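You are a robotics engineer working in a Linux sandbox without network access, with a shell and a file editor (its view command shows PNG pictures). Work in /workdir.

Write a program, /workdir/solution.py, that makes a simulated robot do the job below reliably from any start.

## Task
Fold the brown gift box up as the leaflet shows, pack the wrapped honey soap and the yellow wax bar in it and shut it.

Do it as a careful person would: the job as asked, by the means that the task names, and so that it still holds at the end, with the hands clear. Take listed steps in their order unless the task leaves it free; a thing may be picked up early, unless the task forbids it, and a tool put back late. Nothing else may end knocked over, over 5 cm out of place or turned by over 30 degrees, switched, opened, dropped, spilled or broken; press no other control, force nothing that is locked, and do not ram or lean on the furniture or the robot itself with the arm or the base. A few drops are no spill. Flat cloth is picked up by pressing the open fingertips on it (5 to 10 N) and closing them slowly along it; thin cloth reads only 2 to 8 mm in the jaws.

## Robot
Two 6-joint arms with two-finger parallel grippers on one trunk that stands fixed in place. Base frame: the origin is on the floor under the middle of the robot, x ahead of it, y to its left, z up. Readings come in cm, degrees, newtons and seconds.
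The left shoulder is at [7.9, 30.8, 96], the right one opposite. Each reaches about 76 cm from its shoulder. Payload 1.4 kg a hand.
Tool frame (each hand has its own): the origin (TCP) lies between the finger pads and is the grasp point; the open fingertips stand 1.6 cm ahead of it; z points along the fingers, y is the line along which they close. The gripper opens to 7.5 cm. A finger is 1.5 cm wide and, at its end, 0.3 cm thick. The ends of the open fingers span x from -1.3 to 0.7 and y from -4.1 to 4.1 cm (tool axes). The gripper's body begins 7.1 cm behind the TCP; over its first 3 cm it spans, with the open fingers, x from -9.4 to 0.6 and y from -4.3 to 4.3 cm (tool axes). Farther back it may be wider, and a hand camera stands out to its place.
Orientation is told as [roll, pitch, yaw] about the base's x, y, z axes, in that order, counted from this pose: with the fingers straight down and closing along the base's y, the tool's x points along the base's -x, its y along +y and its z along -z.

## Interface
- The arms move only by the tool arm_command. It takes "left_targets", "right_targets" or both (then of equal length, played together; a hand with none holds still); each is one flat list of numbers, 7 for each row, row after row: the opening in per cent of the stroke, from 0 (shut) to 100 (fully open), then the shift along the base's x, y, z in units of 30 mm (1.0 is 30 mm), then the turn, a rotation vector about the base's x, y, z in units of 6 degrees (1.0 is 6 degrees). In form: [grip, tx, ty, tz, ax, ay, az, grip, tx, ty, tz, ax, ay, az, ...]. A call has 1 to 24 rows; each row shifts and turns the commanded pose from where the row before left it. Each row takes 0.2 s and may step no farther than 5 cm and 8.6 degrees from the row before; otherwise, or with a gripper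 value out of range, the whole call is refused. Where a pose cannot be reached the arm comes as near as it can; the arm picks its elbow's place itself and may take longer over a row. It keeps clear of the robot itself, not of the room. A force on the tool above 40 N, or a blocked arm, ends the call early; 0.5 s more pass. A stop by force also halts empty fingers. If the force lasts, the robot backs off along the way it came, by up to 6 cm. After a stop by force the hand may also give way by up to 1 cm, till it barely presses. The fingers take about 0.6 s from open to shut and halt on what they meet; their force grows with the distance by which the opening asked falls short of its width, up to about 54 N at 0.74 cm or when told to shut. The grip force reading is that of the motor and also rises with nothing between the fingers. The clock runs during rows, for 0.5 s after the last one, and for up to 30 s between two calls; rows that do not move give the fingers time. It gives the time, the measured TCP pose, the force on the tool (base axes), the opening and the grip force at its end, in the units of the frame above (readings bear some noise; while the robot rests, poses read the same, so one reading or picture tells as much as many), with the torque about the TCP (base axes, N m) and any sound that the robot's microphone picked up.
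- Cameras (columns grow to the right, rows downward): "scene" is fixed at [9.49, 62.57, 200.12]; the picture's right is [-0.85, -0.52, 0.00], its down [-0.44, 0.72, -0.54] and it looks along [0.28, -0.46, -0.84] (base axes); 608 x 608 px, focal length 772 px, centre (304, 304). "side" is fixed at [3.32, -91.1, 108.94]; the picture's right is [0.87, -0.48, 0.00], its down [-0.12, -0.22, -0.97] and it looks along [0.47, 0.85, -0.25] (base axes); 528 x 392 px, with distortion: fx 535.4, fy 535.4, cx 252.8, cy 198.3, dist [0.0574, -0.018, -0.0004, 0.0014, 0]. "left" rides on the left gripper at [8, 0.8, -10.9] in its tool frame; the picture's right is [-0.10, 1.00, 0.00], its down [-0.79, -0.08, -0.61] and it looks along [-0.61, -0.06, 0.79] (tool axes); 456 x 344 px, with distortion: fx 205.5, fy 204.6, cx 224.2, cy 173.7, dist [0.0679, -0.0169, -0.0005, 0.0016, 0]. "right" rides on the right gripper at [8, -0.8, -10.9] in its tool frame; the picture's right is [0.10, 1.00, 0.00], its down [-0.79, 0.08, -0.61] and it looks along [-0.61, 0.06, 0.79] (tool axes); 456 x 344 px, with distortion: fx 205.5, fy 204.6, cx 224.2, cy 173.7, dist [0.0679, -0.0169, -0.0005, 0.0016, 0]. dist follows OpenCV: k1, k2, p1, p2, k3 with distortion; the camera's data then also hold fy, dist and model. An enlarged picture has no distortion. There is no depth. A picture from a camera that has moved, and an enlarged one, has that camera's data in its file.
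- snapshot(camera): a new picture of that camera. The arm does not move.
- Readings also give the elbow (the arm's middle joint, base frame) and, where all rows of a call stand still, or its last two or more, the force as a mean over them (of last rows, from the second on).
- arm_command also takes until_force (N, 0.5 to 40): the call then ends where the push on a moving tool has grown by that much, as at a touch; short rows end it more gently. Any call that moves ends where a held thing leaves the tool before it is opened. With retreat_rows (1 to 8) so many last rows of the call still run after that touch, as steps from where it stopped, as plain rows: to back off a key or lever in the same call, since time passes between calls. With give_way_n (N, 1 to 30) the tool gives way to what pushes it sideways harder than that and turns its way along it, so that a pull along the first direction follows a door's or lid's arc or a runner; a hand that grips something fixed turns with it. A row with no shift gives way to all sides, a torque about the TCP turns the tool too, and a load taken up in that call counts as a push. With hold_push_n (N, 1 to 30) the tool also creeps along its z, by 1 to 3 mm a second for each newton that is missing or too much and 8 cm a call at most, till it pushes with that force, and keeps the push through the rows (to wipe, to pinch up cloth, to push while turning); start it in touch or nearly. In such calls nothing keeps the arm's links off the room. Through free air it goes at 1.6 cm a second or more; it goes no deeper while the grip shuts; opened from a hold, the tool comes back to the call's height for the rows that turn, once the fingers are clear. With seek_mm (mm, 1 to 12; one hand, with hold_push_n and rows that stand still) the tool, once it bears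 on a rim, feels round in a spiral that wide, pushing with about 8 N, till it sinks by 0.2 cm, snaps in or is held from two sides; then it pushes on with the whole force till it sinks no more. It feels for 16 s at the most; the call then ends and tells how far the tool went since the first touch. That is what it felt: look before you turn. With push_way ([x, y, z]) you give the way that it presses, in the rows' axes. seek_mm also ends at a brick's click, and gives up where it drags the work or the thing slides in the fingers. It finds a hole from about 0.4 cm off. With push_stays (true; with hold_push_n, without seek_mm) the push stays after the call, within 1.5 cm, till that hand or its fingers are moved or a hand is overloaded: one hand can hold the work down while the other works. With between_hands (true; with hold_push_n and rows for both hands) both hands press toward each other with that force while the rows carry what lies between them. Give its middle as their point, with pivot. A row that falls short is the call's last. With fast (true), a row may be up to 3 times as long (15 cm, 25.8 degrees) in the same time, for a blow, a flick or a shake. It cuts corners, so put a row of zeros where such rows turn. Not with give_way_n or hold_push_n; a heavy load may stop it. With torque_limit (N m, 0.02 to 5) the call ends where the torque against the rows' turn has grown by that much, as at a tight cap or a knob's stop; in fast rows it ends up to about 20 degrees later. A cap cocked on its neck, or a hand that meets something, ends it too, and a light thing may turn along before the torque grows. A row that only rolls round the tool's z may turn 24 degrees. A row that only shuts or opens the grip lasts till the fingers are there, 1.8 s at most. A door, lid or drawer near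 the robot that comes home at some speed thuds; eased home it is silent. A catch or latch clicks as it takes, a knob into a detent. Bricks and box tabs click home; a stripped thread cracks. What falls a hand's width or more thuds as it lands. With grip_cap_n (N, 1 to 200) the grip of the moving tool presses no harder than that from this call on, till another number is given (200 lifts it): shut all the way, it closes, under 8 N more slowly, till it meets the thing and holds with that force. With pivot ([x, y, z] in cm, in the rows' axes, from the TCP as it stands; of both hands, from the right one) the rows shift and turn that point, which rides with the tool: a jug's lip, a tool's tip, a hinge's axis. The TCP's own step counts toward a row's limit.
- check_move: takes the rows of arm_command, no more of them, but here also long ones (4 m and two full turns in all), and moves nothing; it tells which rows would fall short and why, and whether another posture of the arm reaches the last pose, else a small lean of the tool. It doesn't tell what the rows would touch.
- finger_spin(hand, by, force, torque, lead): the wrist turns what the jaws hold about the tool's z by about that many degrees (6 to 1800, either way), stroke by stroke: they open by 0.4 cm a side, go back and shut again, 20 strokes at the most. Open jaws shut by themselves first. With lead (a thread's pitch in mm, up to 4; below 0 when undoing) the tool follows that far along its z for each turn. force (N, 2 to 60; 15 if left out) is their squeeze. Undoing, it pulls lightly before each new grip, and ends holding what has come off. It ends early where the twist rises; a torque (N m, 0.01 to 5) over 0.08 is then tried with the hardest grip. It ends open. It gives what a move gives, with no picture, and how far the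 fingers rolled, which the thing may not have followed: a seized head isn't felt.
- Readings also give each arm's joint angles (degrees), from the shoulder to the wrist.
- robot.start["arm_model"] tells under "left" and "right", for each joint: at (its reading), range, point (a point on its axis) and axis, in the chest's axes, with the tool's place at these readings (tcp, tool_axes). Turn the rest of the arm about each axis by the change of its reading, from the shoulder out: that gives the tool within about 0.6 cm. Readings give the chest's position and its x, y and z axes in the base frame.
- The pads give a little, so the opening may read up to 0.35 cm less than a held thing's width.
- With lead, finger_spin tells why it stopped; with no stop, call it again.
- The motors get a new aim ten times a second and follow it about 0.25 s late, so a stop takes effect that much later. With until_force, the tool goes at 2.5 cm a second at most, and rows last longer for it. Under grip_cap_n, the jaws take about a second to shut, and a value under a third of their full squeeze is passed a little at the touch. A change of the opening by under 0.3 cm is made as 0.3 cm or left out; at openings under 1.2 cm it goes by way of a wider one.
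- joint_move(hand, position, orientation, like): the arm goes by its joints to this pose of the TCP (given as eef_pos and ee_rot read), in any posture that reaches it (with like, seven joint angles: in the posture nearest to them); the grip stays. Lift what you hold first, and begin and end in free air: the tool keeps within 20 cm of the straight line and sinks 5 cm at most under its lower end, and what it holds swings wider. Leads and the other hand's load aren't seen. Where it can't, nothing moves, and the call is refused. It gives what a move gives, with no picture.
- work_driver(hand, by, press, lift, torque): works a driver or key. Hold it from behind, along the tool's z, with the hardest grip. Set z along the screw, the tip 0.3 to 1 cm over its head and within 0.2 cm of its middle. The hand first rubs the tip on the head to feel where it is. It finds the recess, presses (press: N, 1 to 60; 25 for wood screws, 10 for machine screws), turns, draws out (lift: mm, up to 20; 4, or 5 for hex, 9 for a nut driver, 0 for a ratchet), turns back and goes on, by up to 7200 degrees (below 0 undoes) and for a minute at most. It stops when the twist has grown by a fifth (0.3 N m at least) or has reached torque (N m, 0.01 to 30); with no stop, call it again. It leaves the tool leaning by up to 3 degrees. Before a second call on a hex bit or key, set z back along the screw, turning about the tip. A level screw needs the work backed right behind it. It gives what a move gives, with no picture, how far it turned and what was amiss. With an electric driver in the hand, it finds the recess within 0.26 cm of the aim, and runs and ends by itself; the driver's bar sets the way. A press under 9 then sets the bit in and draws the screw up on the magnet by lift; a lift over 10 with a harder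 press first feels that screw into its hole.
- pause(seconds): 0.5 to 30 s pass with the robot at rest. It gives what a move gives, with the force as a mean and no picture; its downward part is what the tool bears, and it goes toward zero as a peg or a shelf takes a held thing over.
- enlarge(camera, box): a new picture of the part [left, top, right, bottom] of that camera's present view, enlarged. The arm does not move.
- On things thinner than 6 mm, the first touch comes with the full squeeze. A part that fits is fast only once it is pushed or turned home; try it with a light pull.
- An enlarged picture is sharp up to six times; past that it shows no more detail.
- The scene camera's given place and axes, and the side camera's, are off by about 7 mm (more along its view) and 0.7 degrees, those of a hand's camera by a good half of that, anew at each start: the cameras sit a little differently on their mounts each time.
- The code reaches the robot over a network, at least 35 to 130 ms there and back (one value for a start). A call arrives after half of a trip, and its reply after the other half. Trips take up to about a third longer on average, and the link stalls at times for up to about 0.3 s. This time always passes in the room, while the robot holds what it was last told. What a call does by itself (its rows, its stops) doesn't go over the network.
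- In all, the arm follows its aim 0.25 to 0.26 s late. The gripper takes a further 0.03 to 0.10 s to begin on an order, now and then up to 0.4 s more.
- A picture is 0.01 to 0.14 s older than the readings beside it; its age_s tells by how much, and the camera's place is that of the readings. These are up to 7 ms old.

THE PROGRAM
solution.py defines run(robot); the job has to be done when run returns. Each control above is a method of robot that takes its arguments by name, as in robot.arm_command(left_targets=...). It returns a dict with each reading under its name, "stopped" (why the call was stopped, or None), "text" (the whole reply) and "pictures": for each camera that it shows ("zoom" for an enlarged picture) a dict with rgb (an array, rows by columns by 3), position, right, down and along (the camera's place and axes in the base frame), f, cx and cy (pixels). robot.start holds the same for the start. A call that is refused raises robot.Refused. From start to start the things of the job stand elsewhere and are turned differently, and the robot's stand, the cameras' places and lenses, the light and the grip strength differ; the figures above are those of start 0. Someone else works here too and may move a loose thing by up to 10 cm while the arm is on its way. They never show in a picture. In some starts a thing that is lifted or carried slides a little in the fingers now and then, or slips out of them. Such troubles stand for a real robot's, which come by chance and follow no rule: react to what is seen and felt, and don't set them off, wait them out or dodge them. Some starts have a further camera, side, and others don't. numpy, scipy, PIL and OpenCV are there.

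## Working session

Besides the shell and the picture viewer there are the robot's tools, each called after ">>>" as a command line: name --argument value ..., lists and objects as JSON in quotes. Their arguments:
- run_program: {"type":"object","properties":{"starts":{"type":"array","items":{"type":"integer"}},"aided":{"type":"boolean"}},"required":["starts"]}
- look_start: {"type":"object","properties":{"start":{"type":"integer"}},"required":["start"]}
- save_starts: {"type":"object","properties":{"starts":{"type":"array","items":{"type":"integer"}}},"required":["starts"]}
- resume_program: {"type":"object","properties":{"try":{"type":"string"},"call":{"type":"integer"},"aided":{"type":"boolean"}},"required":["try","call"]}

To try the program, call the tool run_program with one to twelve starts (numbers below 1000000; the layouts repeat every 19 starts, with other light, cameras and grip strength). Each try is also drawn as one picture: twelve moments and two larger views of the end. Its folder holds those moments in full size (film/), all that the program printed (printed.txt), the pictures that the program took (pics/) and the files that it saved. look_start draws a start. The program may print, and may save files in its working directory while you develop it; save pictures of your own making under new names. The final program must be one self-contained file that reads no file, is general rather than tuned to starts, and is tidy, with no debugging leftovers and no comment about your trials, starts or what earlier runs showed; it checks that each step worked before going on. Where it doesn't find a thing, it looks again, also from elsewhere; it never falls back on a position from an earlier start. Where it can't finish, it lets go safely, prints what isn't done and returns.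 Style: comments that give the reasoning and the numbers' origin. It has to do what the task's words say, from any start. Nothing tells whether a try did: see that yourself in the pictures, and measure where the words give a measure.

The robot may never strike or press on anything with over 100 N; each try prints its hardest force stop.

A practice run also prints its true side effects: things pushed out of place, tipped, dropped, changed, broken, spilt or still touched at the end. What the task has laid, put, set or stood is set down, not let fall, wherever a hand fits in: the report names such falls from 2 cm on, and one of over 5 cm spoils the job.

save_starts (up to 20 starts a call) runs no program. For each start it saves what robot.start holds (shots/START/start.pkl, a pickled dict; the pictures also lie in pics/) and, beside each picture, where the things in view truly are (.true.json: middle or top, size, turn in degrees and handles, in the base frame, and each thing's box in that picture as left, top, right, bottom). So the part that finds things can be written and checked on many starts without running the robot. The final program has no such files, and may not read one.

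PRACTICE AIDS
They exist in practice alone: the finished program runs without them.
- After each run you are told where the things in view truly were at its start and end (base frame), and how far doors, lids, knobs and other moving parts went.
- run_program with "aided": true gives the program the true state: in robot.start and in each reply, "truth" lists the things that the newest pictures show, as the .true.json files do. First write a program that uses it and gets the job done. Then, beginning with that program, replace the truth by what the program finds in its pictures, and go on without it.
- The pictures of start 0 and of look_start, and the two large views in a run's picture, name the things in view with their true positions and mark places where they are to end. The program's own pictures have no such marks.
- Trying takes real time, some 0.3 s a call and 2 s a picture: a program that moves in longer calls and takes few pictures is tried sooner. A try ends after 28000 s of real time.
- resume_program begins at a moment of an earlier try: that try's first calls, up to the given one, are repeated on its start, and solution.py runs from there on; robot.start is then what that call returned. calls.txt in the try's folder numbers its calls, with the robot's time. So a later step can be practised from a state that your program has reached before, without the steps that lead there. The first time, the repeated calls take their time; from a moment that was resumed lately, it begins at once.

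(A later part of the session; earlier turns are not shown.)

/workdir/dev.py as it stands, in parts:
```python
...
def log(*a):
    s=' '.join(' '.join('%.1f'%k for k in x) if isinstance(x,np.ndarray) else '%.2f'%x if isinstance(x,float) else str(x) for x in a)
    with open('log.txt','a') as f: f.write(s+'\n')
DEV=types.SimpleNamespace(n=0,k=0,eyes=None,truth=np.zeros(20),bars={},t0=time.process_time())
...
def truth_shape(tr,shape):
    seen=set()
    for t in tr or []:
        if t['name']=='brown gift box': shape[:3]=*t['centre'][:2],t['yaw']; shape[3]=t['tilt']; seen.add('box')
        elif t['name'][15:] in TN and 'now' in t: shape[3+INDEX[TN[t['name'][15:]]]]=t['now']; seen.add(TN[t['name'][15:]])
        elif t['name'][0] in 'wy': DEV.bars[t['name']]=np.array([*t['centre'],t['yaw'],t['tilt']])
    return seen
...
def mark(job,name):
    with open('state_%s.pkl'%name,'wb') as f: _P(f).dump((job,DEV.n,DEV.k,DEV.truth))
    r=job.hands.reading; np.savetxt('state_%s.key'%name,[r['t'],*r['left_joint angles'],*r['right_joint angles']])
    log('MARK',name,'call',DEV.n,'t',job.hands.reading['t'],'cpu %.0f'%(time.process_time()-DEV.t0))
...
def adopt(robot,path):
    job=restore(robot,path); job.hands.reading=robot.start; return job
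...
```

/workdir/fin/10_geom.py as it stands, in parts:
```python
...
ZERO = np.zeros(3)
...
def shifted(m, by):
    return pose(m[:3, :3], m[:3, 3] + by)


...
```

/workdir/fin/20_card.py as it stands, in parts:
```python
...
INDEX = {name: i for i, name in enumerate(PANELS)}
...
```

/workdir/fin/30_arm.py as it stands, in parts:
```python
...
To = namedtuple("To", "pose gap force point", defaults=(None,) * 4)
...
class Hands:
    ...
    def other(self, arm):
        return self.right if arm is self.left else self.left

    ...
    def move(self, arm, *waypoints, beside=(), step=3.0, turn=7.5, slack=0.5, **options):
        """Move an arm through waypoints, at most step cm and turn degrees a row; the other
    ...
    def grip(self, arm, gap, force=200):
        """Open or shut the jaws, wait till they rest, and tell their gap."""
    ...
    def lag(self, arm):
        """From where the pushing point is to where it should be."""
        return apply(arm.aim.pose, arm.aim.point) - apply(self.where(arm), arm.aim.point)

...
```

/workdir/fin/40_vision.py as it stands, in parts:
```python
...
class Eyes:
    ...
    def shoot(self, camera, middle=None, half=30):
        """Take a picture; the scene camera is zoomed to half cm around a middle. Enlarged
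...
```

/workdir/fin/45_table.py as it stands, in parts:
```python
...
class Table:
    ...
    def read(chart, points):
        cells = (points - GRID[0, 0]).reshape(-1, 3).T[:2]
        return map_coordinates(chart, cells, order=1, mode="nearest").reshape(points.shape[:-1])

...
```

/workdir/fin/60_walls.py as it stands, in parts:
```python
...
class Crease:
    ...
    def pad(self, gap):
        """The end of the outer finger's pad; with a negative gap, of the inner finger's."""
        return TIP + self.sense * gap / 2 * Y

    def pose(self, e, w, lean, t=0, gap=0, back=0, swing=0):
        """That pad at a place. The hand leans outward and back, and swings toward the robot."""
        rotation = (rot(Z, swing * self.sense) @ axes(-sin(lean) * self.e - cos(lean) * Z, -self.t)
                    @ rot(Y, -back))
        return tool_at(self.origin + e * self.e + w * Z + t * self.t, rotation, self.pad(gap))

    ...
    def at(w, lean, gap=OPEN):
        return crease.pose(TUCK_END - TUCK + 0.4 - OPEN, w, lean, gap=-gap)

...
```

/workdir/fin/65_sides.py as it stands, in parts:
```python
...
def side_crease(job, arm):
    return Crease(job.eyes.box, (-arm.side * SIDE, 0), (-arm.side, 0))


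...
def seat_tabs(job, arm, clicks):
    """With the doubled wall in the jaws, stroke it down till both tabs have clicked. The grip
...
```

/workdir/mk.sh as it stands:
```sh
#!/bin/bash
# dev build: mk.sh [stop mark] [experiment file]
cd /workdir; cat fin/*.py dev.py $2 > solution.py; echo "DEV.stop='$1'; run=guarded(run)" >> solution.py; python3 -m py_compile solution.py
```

```bash
cd /workdir; cat > exp/die0.py <<'E'
_peek=peek
def peek(job,name):
    if name=='die':
        mark(job,'die'); raise SystemExit
    _peek(job,name)
_run=run
def run(robot):
    try: _run(robot)
    except SystemExit: pass
E
./mk.sh "" exp/die0.py
```

```text
(no output)
```

>>> resume_program --try "103_start344" --call 340 --aided true

```text
start 344: the program ran to its end; ended at 668 s after 38 calls; force stops 0; side effects: gate box front is still touched; gate box right side is still touched; gate box right inner is still touched; picture: runs/104_start344/film.png
truly, at the start (base frame, cm): brown gift box middle [37.4, -2.8, 74.1], turned -103.0 degrees; wrapped honey soap middle [39.5, 24.8, 75.0], turned -9.0 degrees; brown gift box inside top [37.8, -2.9, 74.3], turned -103.0 degrees; yellow wax bar middle [48.8, -34.9, 74.8], turned 13.0 degrees; brown gift box left front ear middle [31.7, 10.2, 74.1], turned to -0.0 degrees (shut 90.0, open 0.0); brown gift box right inner wall middle [33.2, -21.7, 74.1], turned to 0.0 degrees (shut 90.0, open 0.0); brown gift box right wall top middle [33.9, -18.4, 74.1], turned to 0.0 degrees (shut 90.0, open 0.0); brown gift box left outer wall middle [40.2, 9.4, 74.1], turned to -0.0 degrees (shut 90.0, open 0.0); brown gift box right outer wall middle [34.7, -15.0, 74.1], turned to -0.0 degrees (shut 90.0, open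 0.0); brown gift box left wall top middle [40.9, 12.8, 74.1], turned to 0.0 degrees (shut 90.0, open 0.0); brown gift box right back ear middle [43.1, -15.7, 74.1], turned to 0.0 degrees (shut 90.0, open 0.0); brown gift box left inner wall middle [41.7, 16.2, 74.1], turned to 0.0 degrees (shut 90.0, open 0.0); brown gift box front wall middle [29.1, -0.9, 74.1], turned to 0.0 degrees (shut 90.0, open 0.0); brown gift box right front ear middle [26.7, -12.0, 74.1], turned to -0.0 degrees (shut 90.0, open 0.0); brown gift box left back ear middle [48.1, 6.5, 74.1], turned to 0.0 degrees (shut 90.0, open 0.0); brown gift box right lid wing middle [51.7, -16.8, 74.1], turned to 0.0 degrees (shut 90.0, open 0.0)
truly, at the end (base frame, cm): brown gift box middle [38.8, 0.8, 74.1], turned -89.0 degrees; wrapped honey soap middle [40.8, 39.1, 75.0], turned 0.0 degrees; brown gift box inside top [39.2, 0.8, 74.3], turned -89.0 degrees; yellow wax bar middle [41.2, -38.5, 74.8], turned 1.0 degrees; brown gift box right front ear middle [35.8, -8.3, 77.3], turned to 90.0 degrees (shut 90.0, open 0.0); brown gift box right wall top middle [39.0, -8.1, 80.4], turned to 98.7 degrees (shut 90.0, open 0.0); brown gift box right inner wall middle [39.0, -6.7, 77.4], turned to 60.4 degrees (shut 90.0, open 0.0); brown gift box right outer wall middle [39.0, -8.5, 77.3], turned to 90.4 degrees (shut 90.0, open 0.0); brown gift box left front ear middle [35.4, 9.9, 77.3], turned to 86.3 degrees (shut 90.0, open 0.0); brown gift box front wall middle [33.2, 0.7, 77.3], turned to 86.8 degrees (shut 90.0, open 0.0); brown gift box right back ear middle [42.2, -8.1, 77.3], turned to 90.0 degrees (shut 90.0, open 0.0); brown gift box left back ear middle [41.9, 10.1, 77.3], turned to 83.7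 degrees (shut 90.0, open 0.0); brown gift box left outer wall middle [38.6, 13.3, 74.2], turned to 0.2 degrees (shut 90.0, open 0.0); brown gift box right lid wing middle [45.0, -9.6, 85.7], turned to 1.3 degrees (shut 90.0, open 0.0); brown gift box back wall middle [44.4, 0.9, 77.3], turned to 86.3 degrees (shut 90.0, open 0.0); brown gift box left wall top middle [38.5, 16.8, 74.2], turned to -0.0 degrees (shut 90.0, open 0.0)
truly, parts that move: brown gift box left front ear turns from 90 (shut) to 0 (open) degrees: -0 at the start, -7.4 to 144.7 on the way, 86.3 at the end; brown gift box right inner wall turns from 90 (shut) to 0 (open) degrees: 0 at the start, 0 to 60.4 on the way, 60.4 at the end; brown gift box right wall top turns from 90 (shut) to 0 (open) degrees: 0 at the start, -0.1 to 98.9 on the way, 98.7 at the end; brown gift box left outer wall turns from 90 (shut) to 0 (open) degrees: -0 at the start, -0 to 0.8 on the way, 0.2 at the end; brown gift box right outer wall turns from 90 (shut) to 0 (open) degrees: -0 at the start, -0 to 90.4 on the way, 90.4 at the end; brown gift box left wall top turns from 90 (shut) to 0 (open) degrees: 0 at the start, 0 to 0 on the way, -0 at the end; brown gift box right back ear turns from 90 (shut) to 0 (open) degrees: 0 at the start, -22 to 141.8 on the way, 90 at the end; brown gift box left inner wall turns from 90 (shut) to 0 (open) degrees: 0 at the start, 0 to 0 on the way, -0 at the end
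```

>>> resume_program --try "100_start336" --call 379 --aided true

```text
start 336: the program ran to its end; ended at 727 s after 31 calls; force stops 0; side effects: gate box front is still touched; gate box left side is still touched; gate box left inner is still touched; picture: runs/105_start336/film.png
truly, at the start (base frame, cm): brown gift box middle [44.0, 3.5, 74.1], turned -138.0 degrees; wrapped honey soap middle [61.5, 36.3, 75.0], turned -55.0 degrees; brown gift box inside top [44.2, 3.2, 74.3], turned -138.0 degrees; yellow wax bar middle [34.6, -28.5, 74.8], turned 78.0 degrees; brown gift box right inner wall middle [29.6, -9.5, 74.1], turned to 0.0 degrees (shut 90.0, open 0.0); brown gift box right wall top middle [32.1, -7.2, 74.1], turned to 0.0 degrees (shut 90.0, open 0.0); brown gift box right outer wall middle [34.7, -4.9, 74.1], turned to -0.0 degrees (shut 90.0, open 0.0); brown gift box right front ear middle [29.9, 2.1, 74.1], turned to -0.0 degrees (shut 90.0, open 0.0); brown gift box right back ear middle [41.2, -10.3, 74.1], turned to 0.0 degrees (shut 90.0, open 0.0); brown gift box front wall middle [38.2, 9.8, 74.1], turned to 0.0 degrees (shut 90.0, open 0.0); brown gift box right lid wing middle [47.6, -16.1, 74.1], turned to 0.0 degrees (shut 90.0, open 0.0); brown gift box back wall middle [49.7, -2.8, 74.1], turned to -0.0 degrees (shut 90.0, open 0.0); brown gift box lid middle [55.4, -9.0, 74.1], turned to -0.0 degrees (shut 90.0, open 0.0); brown gift box left front ear middle [46.7, 17.4, 74.1], turned to -0.0 degrees (shut 90.0, open 0.0); brown gift box left outer wall middle [53.2, 12.0, 74.1], turned to -0.0 degrees (shut 90.0, open 0.0); brown gift box left back ear middle [58.0, 5.0, 74.1], turned to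 0.0 degrees (shut 90.0, open 0.0)
truly, at the end (base frame, cm): brown gift box middle [38.5, -0.1, 74.1], turned -90.0 degrees; wrapped honey soap middle [61.5, 36.3, 75.0], turned -55.0 degrees; brown gift box inside top [38.9, -0.1, 74.3], turned -90.0 degrees; yellow wax bar middle [40.6, -38.5, 74.8], turned -1.0 degrees; brown gift box left front ear middle [35.5, 8.8, 77.2], turned to 89.8 degrees (shut 90.0, open 0.0); brown gift box left inner wall middle [38.5, 7.4, 77.4], turned to 60.1 degrees (shut 90.0, open 0.0); brown gift box left wall top middle [38.5, 8.8, 80.4], turned to 99.0 degrees (shut 90.0, open 0.0); brown gift box left outer wall middle [38.5, 9.2, 77.3], turned to 90.3 degrees (shut 90.0, open 0.0); brown gift box right front ear middle [35.6, -9.2, 77.2], turned to 89.5 degrees (shut 90.0, open 0.0); brown gift box front wall middle [33.1, -0.2, 77.3], turned to 89.9 degrees (shut 90.0, open 0.0); brown gift box right inner wall middle [38.6, -8.8, 77.4], turned to 96.8 degrees (shut 90.0, open 0.0); brown gift box left back ear middle [41.6, 8.9, 77.2], turned to 89.8 degrees (shut 90.0, open 0.0); brown gift box right wall top middle [38.6, -9.2, 80.5], turned to 82.5 degrees (shut 90.0, open 0.0); brown gift box right outer wall middle [38.6, -9.5, 77.3], turned to 89.6 degrees (shut 90.0, open 0.0); brown gift box right back ear middle [41.7, -9.1, 77.2], turned to 89.5 degrees (shut 90.0, open 0.0); brown gift box left lid wing middle [44.4, 10.4, 85.7], turned to 0.2 degrees (shut 90.0, open 0.0)
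truly, parts that move: brown gift box right inner wall turns from 90 (shut) to 0 (open) degrees: 0 at the start, 0 to 111.1 on the way, 96.8 at the end; brown gift box right wall top turns from 90 (shut) to 0 (open) degrees: 0 at the start, -0.1 to 98.6 on the way, 82.5 at the end; brown gift box right outer wall turns from 90 (shut) to 0 (open) degrees: -0 at the start, -0.1 to 90.4 on the way, 89.6 at the end; brown gift box right front ear turns from 90 (shut) to 0 (open) degrees: -0 at the start, -8.5 to 148.3 on the way, 89.5 at the end; brown gift box right back ear turns from 90 (shut) to 0 (open) degrees: 0 at the start, -21.5 to 142 on the way, 89.5 at the end; brown gift box front wall turns from 90 (shut) to 0 (open) degrees: 0 at the start, 0 to 139.1 on the way, 89.9 at the end; brown gift box right lid wing turns from 90 (shut) to 0 (open) degrees: 0 at the start, 0 to 3.6 on the way, 1.3 at the end; brown gift box back wall turns from 90 (shut) to 0 (open) degrees: -0 at the start, -0.2 to 144.2 on the way, 88 at the end
```

>>> resume_program --try "103_start341" --call 399 --aided true

```text
start 341: the program ran to its end; ended at 738 s after 31 calls; force stops 0; side effects: gate box front is still touched; gate box left side is still touched; gate box left inner is still touched; picture: runs/106_start341/film.png
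truly, at the start (base frame, cm): brown gift box middle [31.5, 3.9, 74.1], turned -142.0 degrees; wrapped honey soap middle [26.1, 34.9, 75.0], turned -174.0 degrees; brown gift box inside top [31.7, 3.6, 74.3], turned -142.0 degrees; yellow wax bar middle [26.7, -25.9, 74.8], turned 35.0 degrees; brown gift box right back ear middle [27.6, -9.7, 74.1], turned to 0.0 degrees (shut 90.0, open 0.0); brown gift box right outer wall middle [21.6, -3.7, 74.1], turned to -0.0 degrees (shut 90.0, open 0.0); brown gift box front wall middle [26.3, 10.6, 74.1], turned to 0.0 degrees (shut 90.0, open 0.0); brown gift box left front ear middle [35.4, 17.5, 74.1], turned to -0.0 degrees (shut 90.0, open 0.0); brown gift box right wall top middle [18.8, -5.9, 74.1], turned to 0.0 degrees (shut 90.0, open 0.0); brown gift box right inner wall middle [16.1, -8.0, 74.1], turned to 0.0 degrees (shut 90.0, open 0.0); brown gift box back wall middle [36.7, -2.9, 74.1], turned to -0.0 degrees (shut 90.0, open 0.0); brown gift box right lid wing middle [33.5, -16.0, 74.1], turned to 0.0 degrees (shut 90.0, open 0.0); brown gift box left outer wall middle [41.4, 11.5, 74.1], turned to -0.0 degrees (shut 90.0, open 0.0); brown gift box right front ear middle [17.3, 3.6, 74.1], turned to -0.0 degrees (shut 90.0, open 0.0); brown gift box left wall top middle [44.1, 13.6, 74.1], turned to 0.0 degrees (shut 90.0, open 0.0); brown gift box lid middle [41.8, -9.5, 74.1], turned to -0.0 degrees (shut 90.0, open 0.0)
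truly, at the end (base frame, cm): brown gift box middle [37.8, -0.2, 74.1], turned -91.0 degrees; wrapped honey soap middle [40.4, 38.3, 75.0], turned 179.0 degrees; brown gift box inside top [38.2, -0.2, 74.3], turned -91.0 degrees; yellow wax bar middle [39.3, -39.2, 74.8], turned -2.0 degrees; brown gift box left front ear middle [34.9, 8.8, 77.2], turned to 89.4 degrees (shut 90.0, open 0.0); brown gift box left wall top middle [37.9, 8.8, 80.4], turned to 97.9 degrees (shut 90.0, open 0.0); brown gift box left inner wall middle [37.9, 7.5, 77.4], turned to 63.1 degrees (shut 90.0, open 0.0); brown gift box left outer wall middle [37.9, 9.1, 77.3], turned to 89.1 degrees (shut 90.0, open 0.0); brown gift box front wall middle [32.4, -0.1, 77.3], turned to 90.0 degrees (shut 90.0, open 0.0); brown gift box right front ear middle [34.6, -9.2, 77.2], turned to 89.5 degrees (shut 90.0, open 0.0); brown gift box left back ear middle [41.0, 8.7, 77.2], turned to 89.4 degrees (shut 90.0, open 0.0); brown gift box right inner wall middle [37.6, -8.9, 77.4], turned to 95.9 degrees (shut 90.0, open 0.0); brown gift box right wall top middle [37.6, -9.2, 80.5], turned to 83.4 degrees (shut 90.0, open 0.0); brown gift box right outer wall middle [37.6, -9.6, 77.3], turned to 89.6 degrees (shut 90.0, open 0.0); brown gift box right back ear middle [40.7, -9.3, 77.2], turned to 89.5 degrees (shut 90.0, open 0.0); brown gift box left lid wing middle [43.8, 10.2, 85.7], turned to 0.2 degrees (shut 90.0, open 0.0)
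truly, parts that move: brown gift box right back ear turns from 90 (shut) to 0 (open) degrees: 0 at the start, -21.5 to 142.5 on the way, 89.5 at the end; brown gift box right outer wall turns from 90 (shut) to 0 (open) degrees: -0 at the start, -0.1 to 90.4 on the way, 89.6 at the end; brown gift box front wall turns from 90 (shut) to 0 (open) degrees: 0 at the start, 0 to 139.3 on the way, 90 at the end; brown gift box left front ear turns from 90 (shut) to 0 (open) degrees: -0 at the start, -9 to 148.7 on the way, 89.4 at the end; brown gift box right wall top turns from 90 (shut) to 0 (open) degrees: 0 at the start, 0 to 99.2 on the way, 83.4 at the end; brown gift box right inner wall turns from 90 (shut) to 0 (open) degrees: 0 at the start, 0 to 111.5 on the way, 95.9 at the end; brown gift box back wall turns from 90 (shut) to 0 (open) degrees: -0 at the start, -0 to 144.1 on the way, 88.1 at the end; brown gift box right lid wing turns from 90 (shut) to 0 (open) degrees: 0 at the start, 0 to 3.8 on the way, 1.3 at the end
```

```bash
cd /workdir; tail -n 3 runs/10[456]_*/log.txt
```

```text
==> runs/104_start344/log.txt <==
  lag 373 r 4.5 -3.0 6.8 | -0.7 0.0 0.4
MARK die call 378 t 667.90 cpu 4
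END calls 378 cpu 4

==> runs/105_start336/log.txt <==
  lag 405 l -4.5 -3.0 6.8 | 0.6 -0.1 0.4
MARK die call 410 t 726.80 cpu 2
END calls 410 cpu 2

==> runs/106_start341/log.txt <==
fit85 c420 lrs q0.95/304 box 38.2 0.6 -90 (err 0.4 0.9 1) Lou=39
MARK die call 430 t 737.70 cpu 2
END calls 430 cpu 2
```

```bash
cd /workdir; cat > exp/die1.py <<'E'
import glob
def st(job,arm,label):
    h=job.hands; p=job.eyes.shoot(arm.name); truth_shape(p.truth,DEV.truth); t=DEV.truth
    log(label,'gap',h.gap(arm),'N',round(h.reading[arm.name+'_grip_force']),'lag',h.lag(arm),'F',np.array(h.reading[arm.name+'_contact_force']),'holder',np.array(h.reading[h.other(arm).name+'_contact_force']),[round(t[3+INDEX[arm.name+' '+n]]) for n in ('outer','top','inner')],'tilt',t[3],h.clicks)
def load(robot):
    p=np.array(robot.start['left_joint angles']+robot.start['right_joint angles'])
    for f in sorted(glob.glob('/workdir/runs/*/state_die.key'))[::-1]:
        k=np.loadtxt(f)
        if abs(k[0]-robot.start['t'])<5 and np.abs(k[1:]-p).max()<.5:
            job=adopt(robot,f[14:-4]+'.pkl'); return job,(job.hands.left if job.locked else job.hands.right)
def run(robot):
    job,arm=load(robot); hands=job.hands; crease=side_crease(job,arm); at=partial(over_side,crease)
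    st(job,arm,'start')
    hands.move(arm, To(at(-0.82, 2.6, 0, 0.96), 1.6, ZERO, crease.pad(-0.96)))
    st(job,arm,'1.6')
    for i in range(4):
        hands.move(arm,To(shifted(arm.aim.pose,(0.2-hands.lag(arm)[2])*Z)))
        st(job,arm,'followed')
        gap=hands.grip(arm,0)
        st(job,arm,'shut')
        if gap<1.02: break
E
./mk.sh "" exp/die1.py
```

```text
(no output)
```

>>> resume_program --try "104_start344" --call 378 --aided true

```text
start 344: the program ran to its end; ended at 677 s after 20 calls; force stops 0; side effects: gate box front is still touched; gate box right side is still touched; gate box right inner is still touched; picture: runs/107_start344/film.png
truly, at the start (base frame, cm): brown gift box middle [37.4, -2.8, 74.1], turned -103.0 degrees; wrapped honey soap middle [39.5, 24.8, 75.0], turned -9.0 degrees; brown gift box inside top [37.8, -2.9, 74.3], turned -103.0 degrees; yellow wax bar middle [48.8, -34.9, 74.8], turned 13.0 degrees; brown gift box left front ear middle [31.7, 10.2, 74.1], turned to -0.0 degrees (shut 90.0, open 0.0); brown gift box right inner wall middle [33.2, -21.7, 74.1], turned to 0.0 degrees (shut 90.0, open 0.0); brown gift box right wall top middle [33.9, -18.4, 74.1], turned to 0.0 degrees (shut 90.0, open 0.0); brown gift box left outer wall middle [40.2, 9.4, 74.1], turned to -0.0 degrees (shut 90.0, open 0.0); brown gift box right outer wall middle [34.7, -15.0, 74.1], turned to -0.0 degrees (shut 90.0, open 0.0); brown gift box left wall top middle [40.9, 12.8, 74.1], turned to 0.0 degrees (shut 90.0, open 0.0); brown gift box right back ear middle [43.1, -15.7, 74.1], turned to 0.0 degrees (shut 90.0, open 0.0); brown gift box left inner wall middle [41.7, 16.2, 74.1], turned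 to 0.0 degrees (shut 90.0, open 0.0); brown gift box front wall middle [29.1, -0.9, 74.1], turned to 0.0 degrees (shut 90.0, open 0.0); brown gift box right front ear middle [26.7, -12.0, 74.1], turned to -0.0 degrees (shut 90.0, open 0.0); brown gift box left back ear middle [48.1, 6.5, 74.1], turned to 0.0 degrees (shut 90.0, open 0.0); brown gift box right lid wing middle [51.7, -16.8, 74.1], turned to 0.0 degrees (shut 90.0, open 0.0)
truly, at the end (base frame, cm): brown gift box middle [38.8, 0.8, 74.2], turned -89.0 degrees; wrapped honey soap middle [40.8, 39.1, 75.0], turned 0.0 degrees; brown gift box inside top [39.2, 0.8, 74.3], turned -89.0 degrees; yellow wax bar middle [41.2, -38.5, 74.8], turned 1.0 degrees; brown gift box right front ear middle [35.8, -8.2, 77.3], turned to 90.0 degrees (shut 90.0, open 0.0); brown gift box right wall top middle [39.0, -8.1, 80.5], turned to 78.9 degrees (shut 90.0, open 0.0); brown gift box right inner wall middle [39.0, -7.1, 77.5], turned to 88.4 degrees (shut 90.0, open 0.0); brown gift box right outer wall middle [39.0, -8.5, 77.3], turned to 90.4 degrees (shut 90.0, open 0.0); brown gift box left front ear middle [35.4, 9.9, 77.3], turned to 86.3 degrees (shut 90.0, open 0.0); brown gift box front wall middle [33.3, 0.7, 77.3], turned to 86.8 degrees (shut 90.0, open 0.0); brown gift box right back ear middle [42.2, -8.1, 77.3], turned to 90.0 degrees (shut 90.0, open 0.0); brown gift box left back ear middle [41.9, 10.1, 77.3], turned to 83.7 degrees (shut 90.0, open 0.0); brown gift box left outer wall middle [38.6, 13.3, 74.2], turned to 0.2 degrees (shut 90.0, open 0.0); brown gift box right lid wing middle [45.1, -9.6, 85.7], turned to 1.3 degrees (shut 90.0, open 0.0); brown gift box back wall middle [44.4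, 0.9, 77.3], turned to 86.3 degrees (shut 90.0, open 0.0); brown gift box left wall top middle [38.5, 16.8, 74.2], turned to -0.0 degrees (shut 90.0, open 0.0)
truly, parts that move: brown gift box left front ear turns from 90 (shut) to 0 (open) degrees: -0 at the start, -0 to 86.4 on the way, 86.3 at the end; brown gift box right inner wall turns from 90 (shut) to 0 (open) degrees: 0 at the start, 0 to 88.4 on the way, 88.4 at the end; brown gift box right wall top turns from 90 (shut) to 0 (open) degrees: 0 at the start, -0.1 to 98.9 on the way, 78.9 at the end; brown gift box left outer wall turns from 90 (shut) to 0 (open) degrees: -0 at the start, -0 to 0.3 on the way, 0.2 at the end; brown gift box right outer wall turns from 90 (shut) to 0 (open) degrees: -0 at the start, -0 to 90.4 on the way, 90.4 at the end; brown gift box left wall top turns from 90 (shut) to 0 (open) degrees: 0 at the start, 0 to 0 on the way, -0 at the end; brown gift box right back ear turns from 90 (shut) to 0 (open) degrees: 0 at the start, 0 to 90.2 on the way, 90 at the end; brown gift box left inner wall turns from 90 (shut) to 0 (open) degrees: 0 at the start, 0 to 0 on the way, -0 at the end
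```

>>> resume_program --try "105_start336" --call 410 --aided true

```text
start 336: the program ran to its end; ended at 737 s after 20 calls; force stops 0; side effects: gate box front is still touched; gate box left side is still touched; gate box left inner is still touched; picture: runs/108_start336/film.png
truly, at the start (base frame, cm): brown gift box middle [44.0, 3.5, 74.1], turned -138.0 degrees; wrapped honey soap middle [61.5, 36.3, 75.0], turned -55.0 degrees; brown gift box inside top [44.2, 3.2, 74.3], turned -138.0 degrees; yellow wax bar middle [34.6, -28.5, 74.8], turned 78.0 degrees; brown gift box right inner wall middle [29.6, -9.5, 74.1], turned to 0.0 degrees (shut 90.0, open 0.0); brown gift box right wall top middle [32.1, -7.2, 74.1], turned to 0.0 degrees (shut 90.0, open 0.0); brown gift box right outer wall middle [34.7, -4.9, 74.1], turned to -0.0 degrees (shut 90.0, open 0.0); brown gift box right front ear middle [29.9, 2.1, 74.1], turned to -0.0 degrees (shut 90.0, open 0.0); brown gift box right back ear middle [41.2, -10.3, 74.1], turned to 0.0 degrees (shut 90.0, open 0.0); brown gift box front wall middle [38.2, 9.8, 74.1], turned to 0.0 degrees (shut 90.0, open 0.0); brown gift box right lid wing middle [47.6, -16.1, 74.1], turned to 0.0 degrees (shut 90.0, open 0.0); brown gift box back wall middle [49.7, -2.8, 74.1], turned to -0.0 degrees (shut 90.0, open 0.0); brown gift box lid middle [55.4, -9.0, 74.1], turned to -0.0 degrees (shut 90.0, open 0.0); brown gift box left front ear middle [46.7, 17.4, 74.1], turned to -0.0 degrees (shut 90.0, open 0.0); brown gift box left outer wall middle [53.2, 12.0, 74.1], turned to -0.0 degrees (shut 90.0, open 0.0); brown gift box left back ear middle [58.0, 5.0, 74.1], turned to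 0.0 degrees (shut 90.0, open 0.0)
truly, at the end (base frame, cm): brown gift box middle [38.6, -0.2, 74.1], turned -90.0 degrees; wrapped honey soap middle [61.5, 36.3, 75.0], turned -55.0 degrees; brown gift box inside top [39.0, -0.2, 74.3], turned -90.0 degrees; yellow wax bar middle [40.6, -38.5, 74.8], turned -1.0 degrees; brown gift box left front ear middle [35.5, 8.8, 77.2], turned to 90.0 degrees (shut 90.0, open 0.0); brown gift box left inner wall middle [38.5, 8.1, 77.6], turned to 101.5 degrees (shut 90.0, open 0.0); brown gift box left outer wall middle [38.5, 9.2, 77.3], turned to 90.4 degrees (shut 90.0, open 0.0); brown gift box left wall top middle [38.5, 8.8, 80.6], turned to 71.2 degrees (shut 90.0, open 0.0); brown gift box front wall middle [33.1, -0.2, 77.3], turned to 89.9 degrees (shut 90.0, open 0.0); brown gift box right inner wall middle [38.6, -8.8, 77.4], turned to 96.8 degrees (shut 90.0, open 0.0); brown gift box left back ear middle [41.6, 8.8, 77.2], turned to 90.0 degrees (shut 90.0, open 0.0); brown gift box right wall top middle [38.6, -9.2, 80.5], turned to 82.5 degrees (shut 90.0, open 0.0); brown gift box right outer wall middle [38.6, -9.5, 77.3], turned to 89.6 degrees (shut 90.0, open 0.0); brown gift box right back ear middle [41.7, -9.2, 77.2], turned to 89.5 degrees (shut 90.0, open 0.0); brown gift box left lid wing middle [44.4, 10.4, 85.7], turned to 0.2 degrees (shut 90.0, open 0.0); brown gift box back wall middle [44.1, -0.1, 77.3], turned to 88.1 degrees (shut 90.0, open 0.0)
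truly, parts that move: brown gift box right inner wall turns from 90 (shut) to 0 (open) degrees: 0 at the start, 0 to 96.8 on the way, 96.8 at the end; brown gift box right wall top turns from 90 (shut) to 0 (open) degrees: 0 at the start, 0 to 82.5 on the way, 82.5 at the end; brown gift box right outer wall turns from 90 (shut) to 0 (open) degrees: -0 at the start, -0 to 89.6 on the way, 89.6 at the end; brown gift box right front ear turns from 90 (shut) to 0 (open) degrees: -0 at the start, -0 to -0 on the way, -0 at the end; brown gift box right back ear turns from 90 (shut) to 0 (open) degrees: 0 at the start, 0 to 89.5 on the way, 89.5 at the end; brown gift box front wall turns from 90 (shut) to 0 (open) degrees: 0 at the start, 0 to 91 on the way, 89.9 at the end; brown gift box right lid wing turns from 90 (shut) to 0 (open) degrees: 0 at the start, 0 to 1.3 on the way, 1.3 at the end; brown gift box back wall turns from 90 (shut) to 0 (open) degrees: -0 at the start, -0 to 88.1 on the way, 88.1 at the end
```

```bash
cd /workdir; tail -n 12 $(ls -d runs/* | tail -2 | sed 's/$/\/log.txt/')
```

```text
==> runs/107_start344/log.txt <==
start gap 2.08 N 6 lag -0.1 0.1 -0.7 F -0.4 0.3 8.6 holder 2.6 0.1 11.2 [90, 99, 60] tilt 0.00 0
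1.6 gap 1.81 N 18 lag -0.1 -0.4 -0.9 F -1.4 -0.2 12.5 holder 1.9 -0.5 11.6 [90, 89, 74] tilt 0.00 0
followed gap 1.76 N 16 lag -0.0 -0.4 0.0 F 1.9 1.0 1.7 holder 0.7 1.6 12.7 [90, 88, 76] tilt 0.00 0
shut gap 1.60 N 54 lag -0.0 -0.4 0.1 F -1.2 -2.3 4.7 holder 1.5 1.0 11.9 [90, 82, 84] tilt 0.00 0
followed gap 1.60 N 54 lag -0.0 -0.4 0.2 F -0.3 -2.1 2.5 holder 1.3 0.8 11.4 [90, 82, 84] tilt 0.00 0
shut gap 1.57 N 53 lag -0.0 -0.4 0.2 F -0.7 -3.2 2.8 holder 1.1 0.9 12.3 [90, 81, 85] tilt 0.00 0
followed gap 1.55 N 52 lag -0.0 -0.4 0.2 F -0.4 -3.4 3.3 holder 1.2 0.0 12.1 [90, 80, 86] tilt 0.00 0
shut gap 1.53 N 51 lag -0.0 -0.4 0.2 F -1.3 -1.3 2.3 holder 1.8 0.5 11.7 [90, 80, 87] tilt 0.00 0
followed gap 1.53 N 50 lag -0.0 -0.4 0.2 F -1.1 -2.8 4.3 holder 2.0 0.4 11.8 [90, 79, 88] tilt 0.00 0
shut gap 1.51 N 49 lag -0.0 -0.4 0.2 F -0.7 -1.7 3.5 holder 0.6 0.8 11.9 [90, 79, 88] tilt 0.00 0
END calls 398 cpu 0

==> runs/108_start336/log.txt <==
start gap 2.17 N 2 lag -0.2 0.2 -0.5 F -0.6 -0.9 4.6 holder 0.4 -0.9 13.5 [90, 99, 60] tilt 0.00 2
1.6 gap 1.77 N 11 lag -0.2 0.5 -0.7 F -0.7 0.6 9.5 holder 1.3 -1.5 12.9 [90, 86, 79] tilt 0.00 2
followed gap 1.76 N 10 lag -0.1 0.6 0.1 F 4.4 -2.1 0.3 holder -0.1 -1.4 11.7 [89, 86, 79] tilt 0.00 2
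shut gap 1.47 N 50 lag -0.1 0.5 0.1 F -0.5 1.2 2.8 holder 1.0 -1.3 12.4 [90, 76, 92] tilt 0.00 2
followed gap 1.44 N 48 lag -0.1 0.5 0.2 F -0.6 2.2 2.3 holder 1.1 -0.9 14.0 [90, 76, 94] tilt 0.00 2
shut gap 1.40 N 46 lag -0.1 0.5 0.2 F -0.5 2.1 0.4 holder 1.0 -1.2 13.2 [90, 75, 95] tilt 0.00 2
followed gap 1.36 N 44 lag -0.1 0.5 0.2 F 0.0 1.4 1.7 holder 0.9 -1.3 13.1 [90, 74, 97] tilt 0.00 2
shut gap 1.32 N 43 lag -0.1 0.5 0.2 F -0.3 2.3 1.9 holder 0.7 0.1 12.5 [90, 73, 98] tilt 0.00 2
followed gap 1.28 N 40 lag -0.1 0.4 0.2 F -0.8 1.7 0.8 holder -0.2 -1.2 13.0 [90, 72, 100] tilt 0.00 2
shut gap 1.24 N 38 lag -0.1 0.4 0.2 F -1.1 1.8 1.7 holder 1.1 -1.1 12.6 [90, 71, 102] tilt 0.00 2
END calls 430 cpu 0
```

```bash
cd /workdir; python3 - <<'E'
s=open('exp/die1.py').read()
s=s[:s.index('def run(')]
open('exp/dieb.py','w').write(s)
open('exp/die2.py','w').write(s+'''
def run(robot):
    job,arm=load(robot); hands=job.hands; crease=side_crease(job,arm)
    def at(e,w,gap,t=-2.6): return crease.pose(e,w,0,t,-gap,back=18)
    st(job,arm,'start')
    arm.bias=np.zeros(6)
    hands.move(arm, To(at(-2.7, 2.6, 3), 3, ZERO, crease.pad(-3)))
    st(job,arm,'open')
    hands.move(arm, To(at(-2.7, 1.2, 3), 3, ZERO, crease.pad(-3)),step=0.7)
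    st(job,arm,'low')
    hands.move(arm, To(at(-0.82, 1.4, 0.96), 1.6, ZERO, crease.pad(-0.96)))
    st(job,arm,'1.6')
    for i in range(3):
        gap=hands.grip(arm,0)
        st(job,arm,'shut')
        if gap<1.02: break
    seat_tabs(job,arm,2*len(job.locked)+2)
    st(job,arm,'seated')
''')
E
./mk.sh "" exp/die2.py
```

```text
(no output)
```

>>> resume_program --try "104_start344" --call 378 --aided true

```text
start 344: the program ran to its end; ended at 683 s after 18 calls; force stops 0; side effects: gate box front is still touched; gate box right side is still touched; gate box right inner is still touched; gate box flap is still touched; picture: runs/109_start344/film.png
truly, at the start (base frame, cm): brown gift box middle [37.4, -2.8, 74.1], turned -103.0 degrees; wrapped honey soap middle [39.5, 24.8, 75.0], turned -9.0 degrees; brown gift box inside top [37.8, -2.9, 74.3], turned -103.0 degrees; yellow wax bar middle [48.8, -34.9, 74.8], turned 13.0 degrees; brown gift box left front ear middle [31.7, 10.2, 74.1], turned to -0.0 degrees (shut 90.0, open 0.0); brown gift box right inner wall middle [33.2, -21.7, 74.1], turned to 0.0 degrees (shut 90.0, open 0.0); brown gift box right wall top middle [33.9, -18.4, 74.1], turned to 0.0 degrees (shut 90.0, open 0.0); brown gift box left outer wall middle [40.2, 9.4, 74.1], turned to -0.0 degrees (shut 90.0, open 0.0); brown gift box right outer wall middle [34.7, -15.0, 74.1], turned to -0.0 degrees (shut 90.0, open 0.0); brown gift box left wall top middle [40.9, 12.8, 74.1], turned to 0.0 degrees (shut 90.0, open 0.0); brown gift box right back ear middle [43.1, -15.7, 74.1], turned to 0.0 degrees (shut 90.0, open 0.0); brown gift box left inner wall middle [41.7, 16.2, 74.1], turned to 0.0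 degrees (shut 90.0, open 0.0); brown gift box front wall middle [29.1, -0.9, 74.1], turned to 0.0 degrees (shut 90.0, open 0.0); brown gift box right front ear middle [26.7, -12.0, 74.1], turned to -0.0 degrees (shut 90.0, open 0.0); brown gift box left back ear middle [48.1, 6.5, 74.1], turned to 0.0 degrees (shut 90.0, open 0.0); brown gift box right lid wing middle [51.7, -16.8, 74.1], turned to 0.0 degrees (shut 90.0, open 0.0)
truly, at the end (base frame, cm): brown gift box middle [38.8, 0.8, 74.2], turned -89.0 degrees; wrapped honey soap middle [40.8, 39.1, 75.0], turned 0.0 degrees; brown gift box inside top [39.2, 0.8, 74.3], turned -89.0 degrees; yellow wax bar middle [41.2, -38.5, 74.8], turned 1.0 degrees; brown gift box right front ear middle [35.8, -8.3, 77.3], turned to 89.5 degrees (shut 90.0, open 0.0); brown gift box right inner wall middle [39.0, -7.9, 77.4], turned to 98.0 degrees (shut 90.0, open 0.0); brown gift box right outer wall middle [39.0, -8.5, 77.3], turned to 89.7 degrees (shut 90.0, open 0.0); brown gift box right wall top middle [39.0, -8.2, 80.5], turned to 82.4 degrees (shut 90.0, open 0.0); brown gift box left front ear middle [35.4, 9.9, 77.3], turned to 86.3 degrees (shut 90.0, open 0.0); brown gift box front wall middle [33.2, 0.7, 77.3], turned to 86.9 degrees (shut 90.0, open 0.0); brown gift box right back ear middle [42.2, -8.1, 77.3], turned to 89.5 degrees (shut 90.0, open 0.0); brown gift box left back ear middle [41.8, 10.1, 77.3], turned to 83.7 degrees (shut 90.0, open 0.0); brown gift box left outer wall middle [38.6, 13.3, 74.2], turned to 0.2 degrees (shut 90.0, open 0.0); brown gift box right lid wing middle [45.1, -9.6, 85.7], turned to 1.3 degrees (shut 90.0, open 0.0); brown gift box back wall middle [44.4, 0.9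, 77.3], turned to 87.2 degrees (shut 90.0, open 0.0); brown gift box left wall top middle [38.5, 16.8, 74.2], turned to -0.0 degrees (shut 90.0, open 0.0)
truly, parts that move: brown gift box left front ear turns from 90 (shut) to 0 (open) degrees: -0 at the start, -0 to 86.3 on the way, 86.3 at the end; brown gift box right inner wall turns from 90 (shut) to 0 (open) degrees: 0 at the start, 0 to 109.6 on the way, 98 at the end; brown gift box right wall top turns from 90 (shut) to 0 (open) degrees: 0 at the start, 0 to 98.7 on the way, 82.4 at the end; brown gift box left outer wall turns from 90 (shut) to 0 (open) degrees: -0 at the start, -0 to 0.2 on the way, 0.2 at the end; brown gift box right outer wall turns from 90 (shut) to 0 (open) degrees: -0 at the start, -0 to 90.4 on the way, 89.7 at the end; brown gift box left wall top turns from 90 (shut) to 0 (open) degrees: 0 at the start, 0 to 0 on the way, -0 at the end; brown gift box right back ear turns from 90 (shut) to 0 (open) degrees: 0 at the start, 0 to 90 on the way, 89.5 at the end; brown gift box left inner wall turns from 90 (shut) to 0 (open) degrees: 0 at the start, 0 to 0 on the way, 0 at the end
```

>>> resume_program --try "105_start336" --call 410 --aided true

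```text
start 336: the program ran to its end; ended at 742 s after 18 calls; force stops 0; side effects: gate box front is still touched; gate box left side is still touched; gate box left inner is still touched; gate box flap is still touched; picture: runs/110_start336/film.png
truly, at the start (base frame, cm): brown gift box middle [44.0, 3.5, 74.1], turned -138.0 degrees; wrapped honey soap middle [61.5, 36.3, 75.0], turned -55.0 degrees; brown gift box inside top [44.2, 3.2, 74.3], turned -138.0 degrees; yellow wax bar middle [34.6, -28.5, 74.8], turned 78.0 degrees; brown gift box right inner wall middle [29.6, -9.5, 74.1], turned to 0.0 degrees (shut 90.0, open 0.0); brown gift box right wall top middle [32.1, -7.2, 74.1], turned to 0.0 degrees (shut 90.0, open 0.0); brown gift box right outer wall middle [34.7, -4.9, 74.1], turned to -0.0 degrees (shut 90.0, open 0.0); brown gift box right front ear middle [29.9, 2.1, 74.1], turned to -0.0 degrees (shut 90.0, open 0.0); brown gift box right back ear middle [41.2, -10.3, 74.1], turned to 0.0 degrees (shut 90.0, open 0.0); brown gift box front wall middle [38.2, 9.8, 74.1], turned to 0.0 degrees (shut 90.0, open 0.0); brown gift box right lid wing middle [47.6, -16.1, 74.1], turned to 0.0 degrees (shut 90.0, open 0.0); brown gift box back wall middle [49.7, -2.8, 74.1], turned to -0.0 degrees (shut 90.0, open 0.0); brown gift box lid middle [55.4, -9.0, 74.1], turned to -0.0 degrees (shut 90.0, open 0.0); brown gift box left front ear middle [46.7, 17.4, 74.1], turned to -0.0 degrees (shut 90.0, open 0.0); brown gift box left outer wall middle [53.2, 12.0, 74.1], turned to -0.0 degrees (shut 90.0, open 0.0); brown gift box left back ear middle [58.0, 5.0, 74.1], turned to 0.0 degrees (shut 90.0, open 0.0)
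truly, at the end (base frame, cm): brown gift box middle [38.5, -0.1, 74.1], turned -90.0 degrees; wrapped honey soap middle [61.5, 36.3, 75.0], turned -55.0 degrees; yellow wax bar middle [40.6, -38.5, 74.8], turned -1.0 degrees; brown gift box left front ear middle [35.4, 8.9, 77.2], turned to 89.5 degrees (shut 90.0, open 0.0); brown gift box left inner wall middle [38.5, 8.6, 77.5], turned to 98.9 degrees (shut 90.0, open 0.0); brown gift box left outer wall middle [38.5, 9.2, 77.3], turned to 89.7 degrees (shut 90.0, open 0.0); brown gift box left wall top middle [38.5, 8.9, 80.5], turned to 81.4 degrees (shut 90.0, open 0.0); brown gift box front wall middle [33.1, -0.1, 77.3], turned to 89.8 degrees (shut 90.0, open 0.0); brown gift box right inner wall middle [38.6, -8.7, 77.4], turned to 96.8 degrees (shut 90.0, open 0.0); brown gift box left back ear middle [41.5, 8.9, 77.2], turned to 89.5 degrees (shut 90.0, open 0.0); brown gift box right wall top middle [38.6, -9.1, 80.5], turned to 82.5 degrees (shut 90.0, open 0.0); brown gift box right outer wall middle [38.6, -9.5, 77.3], turned to 89.6 degrees (shut 90.0, open 0.0); brown gift box left lid wing middle [44.2, 10.4, 85.7], turned to 0.2 degrees (shut 90.0, open 0.0); brown gift box back wall middle [44.0, -0.1, 77.3], turned to 88.9 degrees (shut 90.0, open 0.0); brown gift box lid middle [44.3, -0.1, 85.7], turned to -2.0 degrees (shut 90.0, open 0.0); brown gift box right lid wing middle [44.3, -10.6, 85.7], turned to 1.2 degrees (shut 90.0, open 0.0)
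truly, parts that move: brown gift box right inner wall turns from 90 (shut) to 0 (open) degrees: 0 at the start, 0 to 96.8 on the way, 96.8 at the end; brown gift box right wall top turns from 90 (shut) to 0 (open) degrees: 0 at the start, 0 to 82.5 on the way, 82.5 at the end; brown gift box right outer wall turns from 90 (shut) to 0 (open) degrees: -0 at the start, -0 to 89.6 on the way, 89.6 at the end; brown gift box right front ear turns from 90 (shut) to 0 (open) degrees: -0 at the start, -0 to -0 on the way, -0 at the end; brown gift box right back ear turns from 90 (shut) to 0 (open) degrees: 0 at the start, 0 to 0 on the way, 0 at the end; brown gift box front wall turns from 90 (shut) to 0 (open) degrees: 0 at the start, 0 to 89.9 on the way, 89.8 at the end; brown gift box right lid wing turns from 90 (shut) to 0 (open) degrees: 0 at the start, 0 to 1.3 on the way, 1.2 at the end; brown gift box back wall turns from 90 (shut) to 0 (open) degrees: -0 at the start, -0 to 88.9 on the way, 88.9 at the end
```

```bash
cd /workdir; tail -n 12 $(ls -d runs/* | tail -2 | sed 's/$/\/log.txt/')
```

```text
==> runs/109_start344/log.txt <==
start gap 2.08 N 6 lag -0.1 0.1 -0.7 F -0.4 0.3 8.6 holder 2.6 0.1 11.2 [90, 99, 60] tilt 0.00 0
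open gap 2.98 N 0 lag 0.1 0.0 -0.3 F -2.9 -2.3 0.3 holder 1.3 0.1 12.7 [89, 98, 54] tilt 0.00 0
low gap 2.98 N 1 lag -0.2 -0.0 -0.7 F -0.4 0.6 3.0 holder 0.9 1.1 11.6 [90, 98, 59] tilt 0.00 0
1.6 gap 1.81 N 15 lag -0.2 -0.5 -0.6 F 1.3 -0.2 3.2 holder 1.8 0.3 12.2 [90, 77, 92] tilt 0.00 0
shut gap 0.84 N 55 lag -0.2 -0.0 -0.6 F -1.1 -0.5 2.2 holder 1.8 0.8 12.3 [90, 71, 110] tilt 0.00 0
  >> 394 heard: click, click
seat 0.94 9.80 -0.0 -0.2 0.4
seated gap 0.92 N 10 lag 0.1 0.1 0.4 F -3.4 -2.8 -1.0 holder 1.3 1.2 14.1 [90, 82, 98] tilt 0.00 2
END calls 396 cpu 0

==> runs/110_start336/log.txt <==
start gap 2.17 N 2 lag -0.2 0.2 -0.5 F -0.6 -0.9 4.6 holder 0.4 -0.9 13.5 [90, 99, 60] tilt 0.00 2
open gap 2.99 N 1 lag 0.0 0.2 -0.3 F -2.3 1.2 2.0 holder 0.8 -1.4 12.4 [89, 98, 54] tilt 0.00 2
low gap 2.98 N 0 lag -0.1 0.2 -0.6 F -4.0 3.1 3.4 holder 0.3 -1.0 13.6 [89, 98, 60] tilt 0.00 2
1.6 gap 1.77 N 10 lag -0.2 0.5 -0.5 F 3.2 -1.9 1.2 holder 1.6 -1.0 12.1 [89, 77, 93] tilt 0.00 2
shut gap 0.84 N 53 lag -0.2 0.2 -0.5 F -0.4 0.1 1.2 holder 1.0 -1.0 12.9 [90, 70, 110] tilt 0.00 2
  >> 426 heard: click, click
seat 0.93 9.10 -0.2 0.2 0.2
seated gap 0.93 N 8 lag 0.0 0.1 0.3 F -2.1 0.4 -0.8 holder 0.8 -1.4 13.8 [90, 81, 99] tilt 0.00 4
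END calls 428 cpu 0
```

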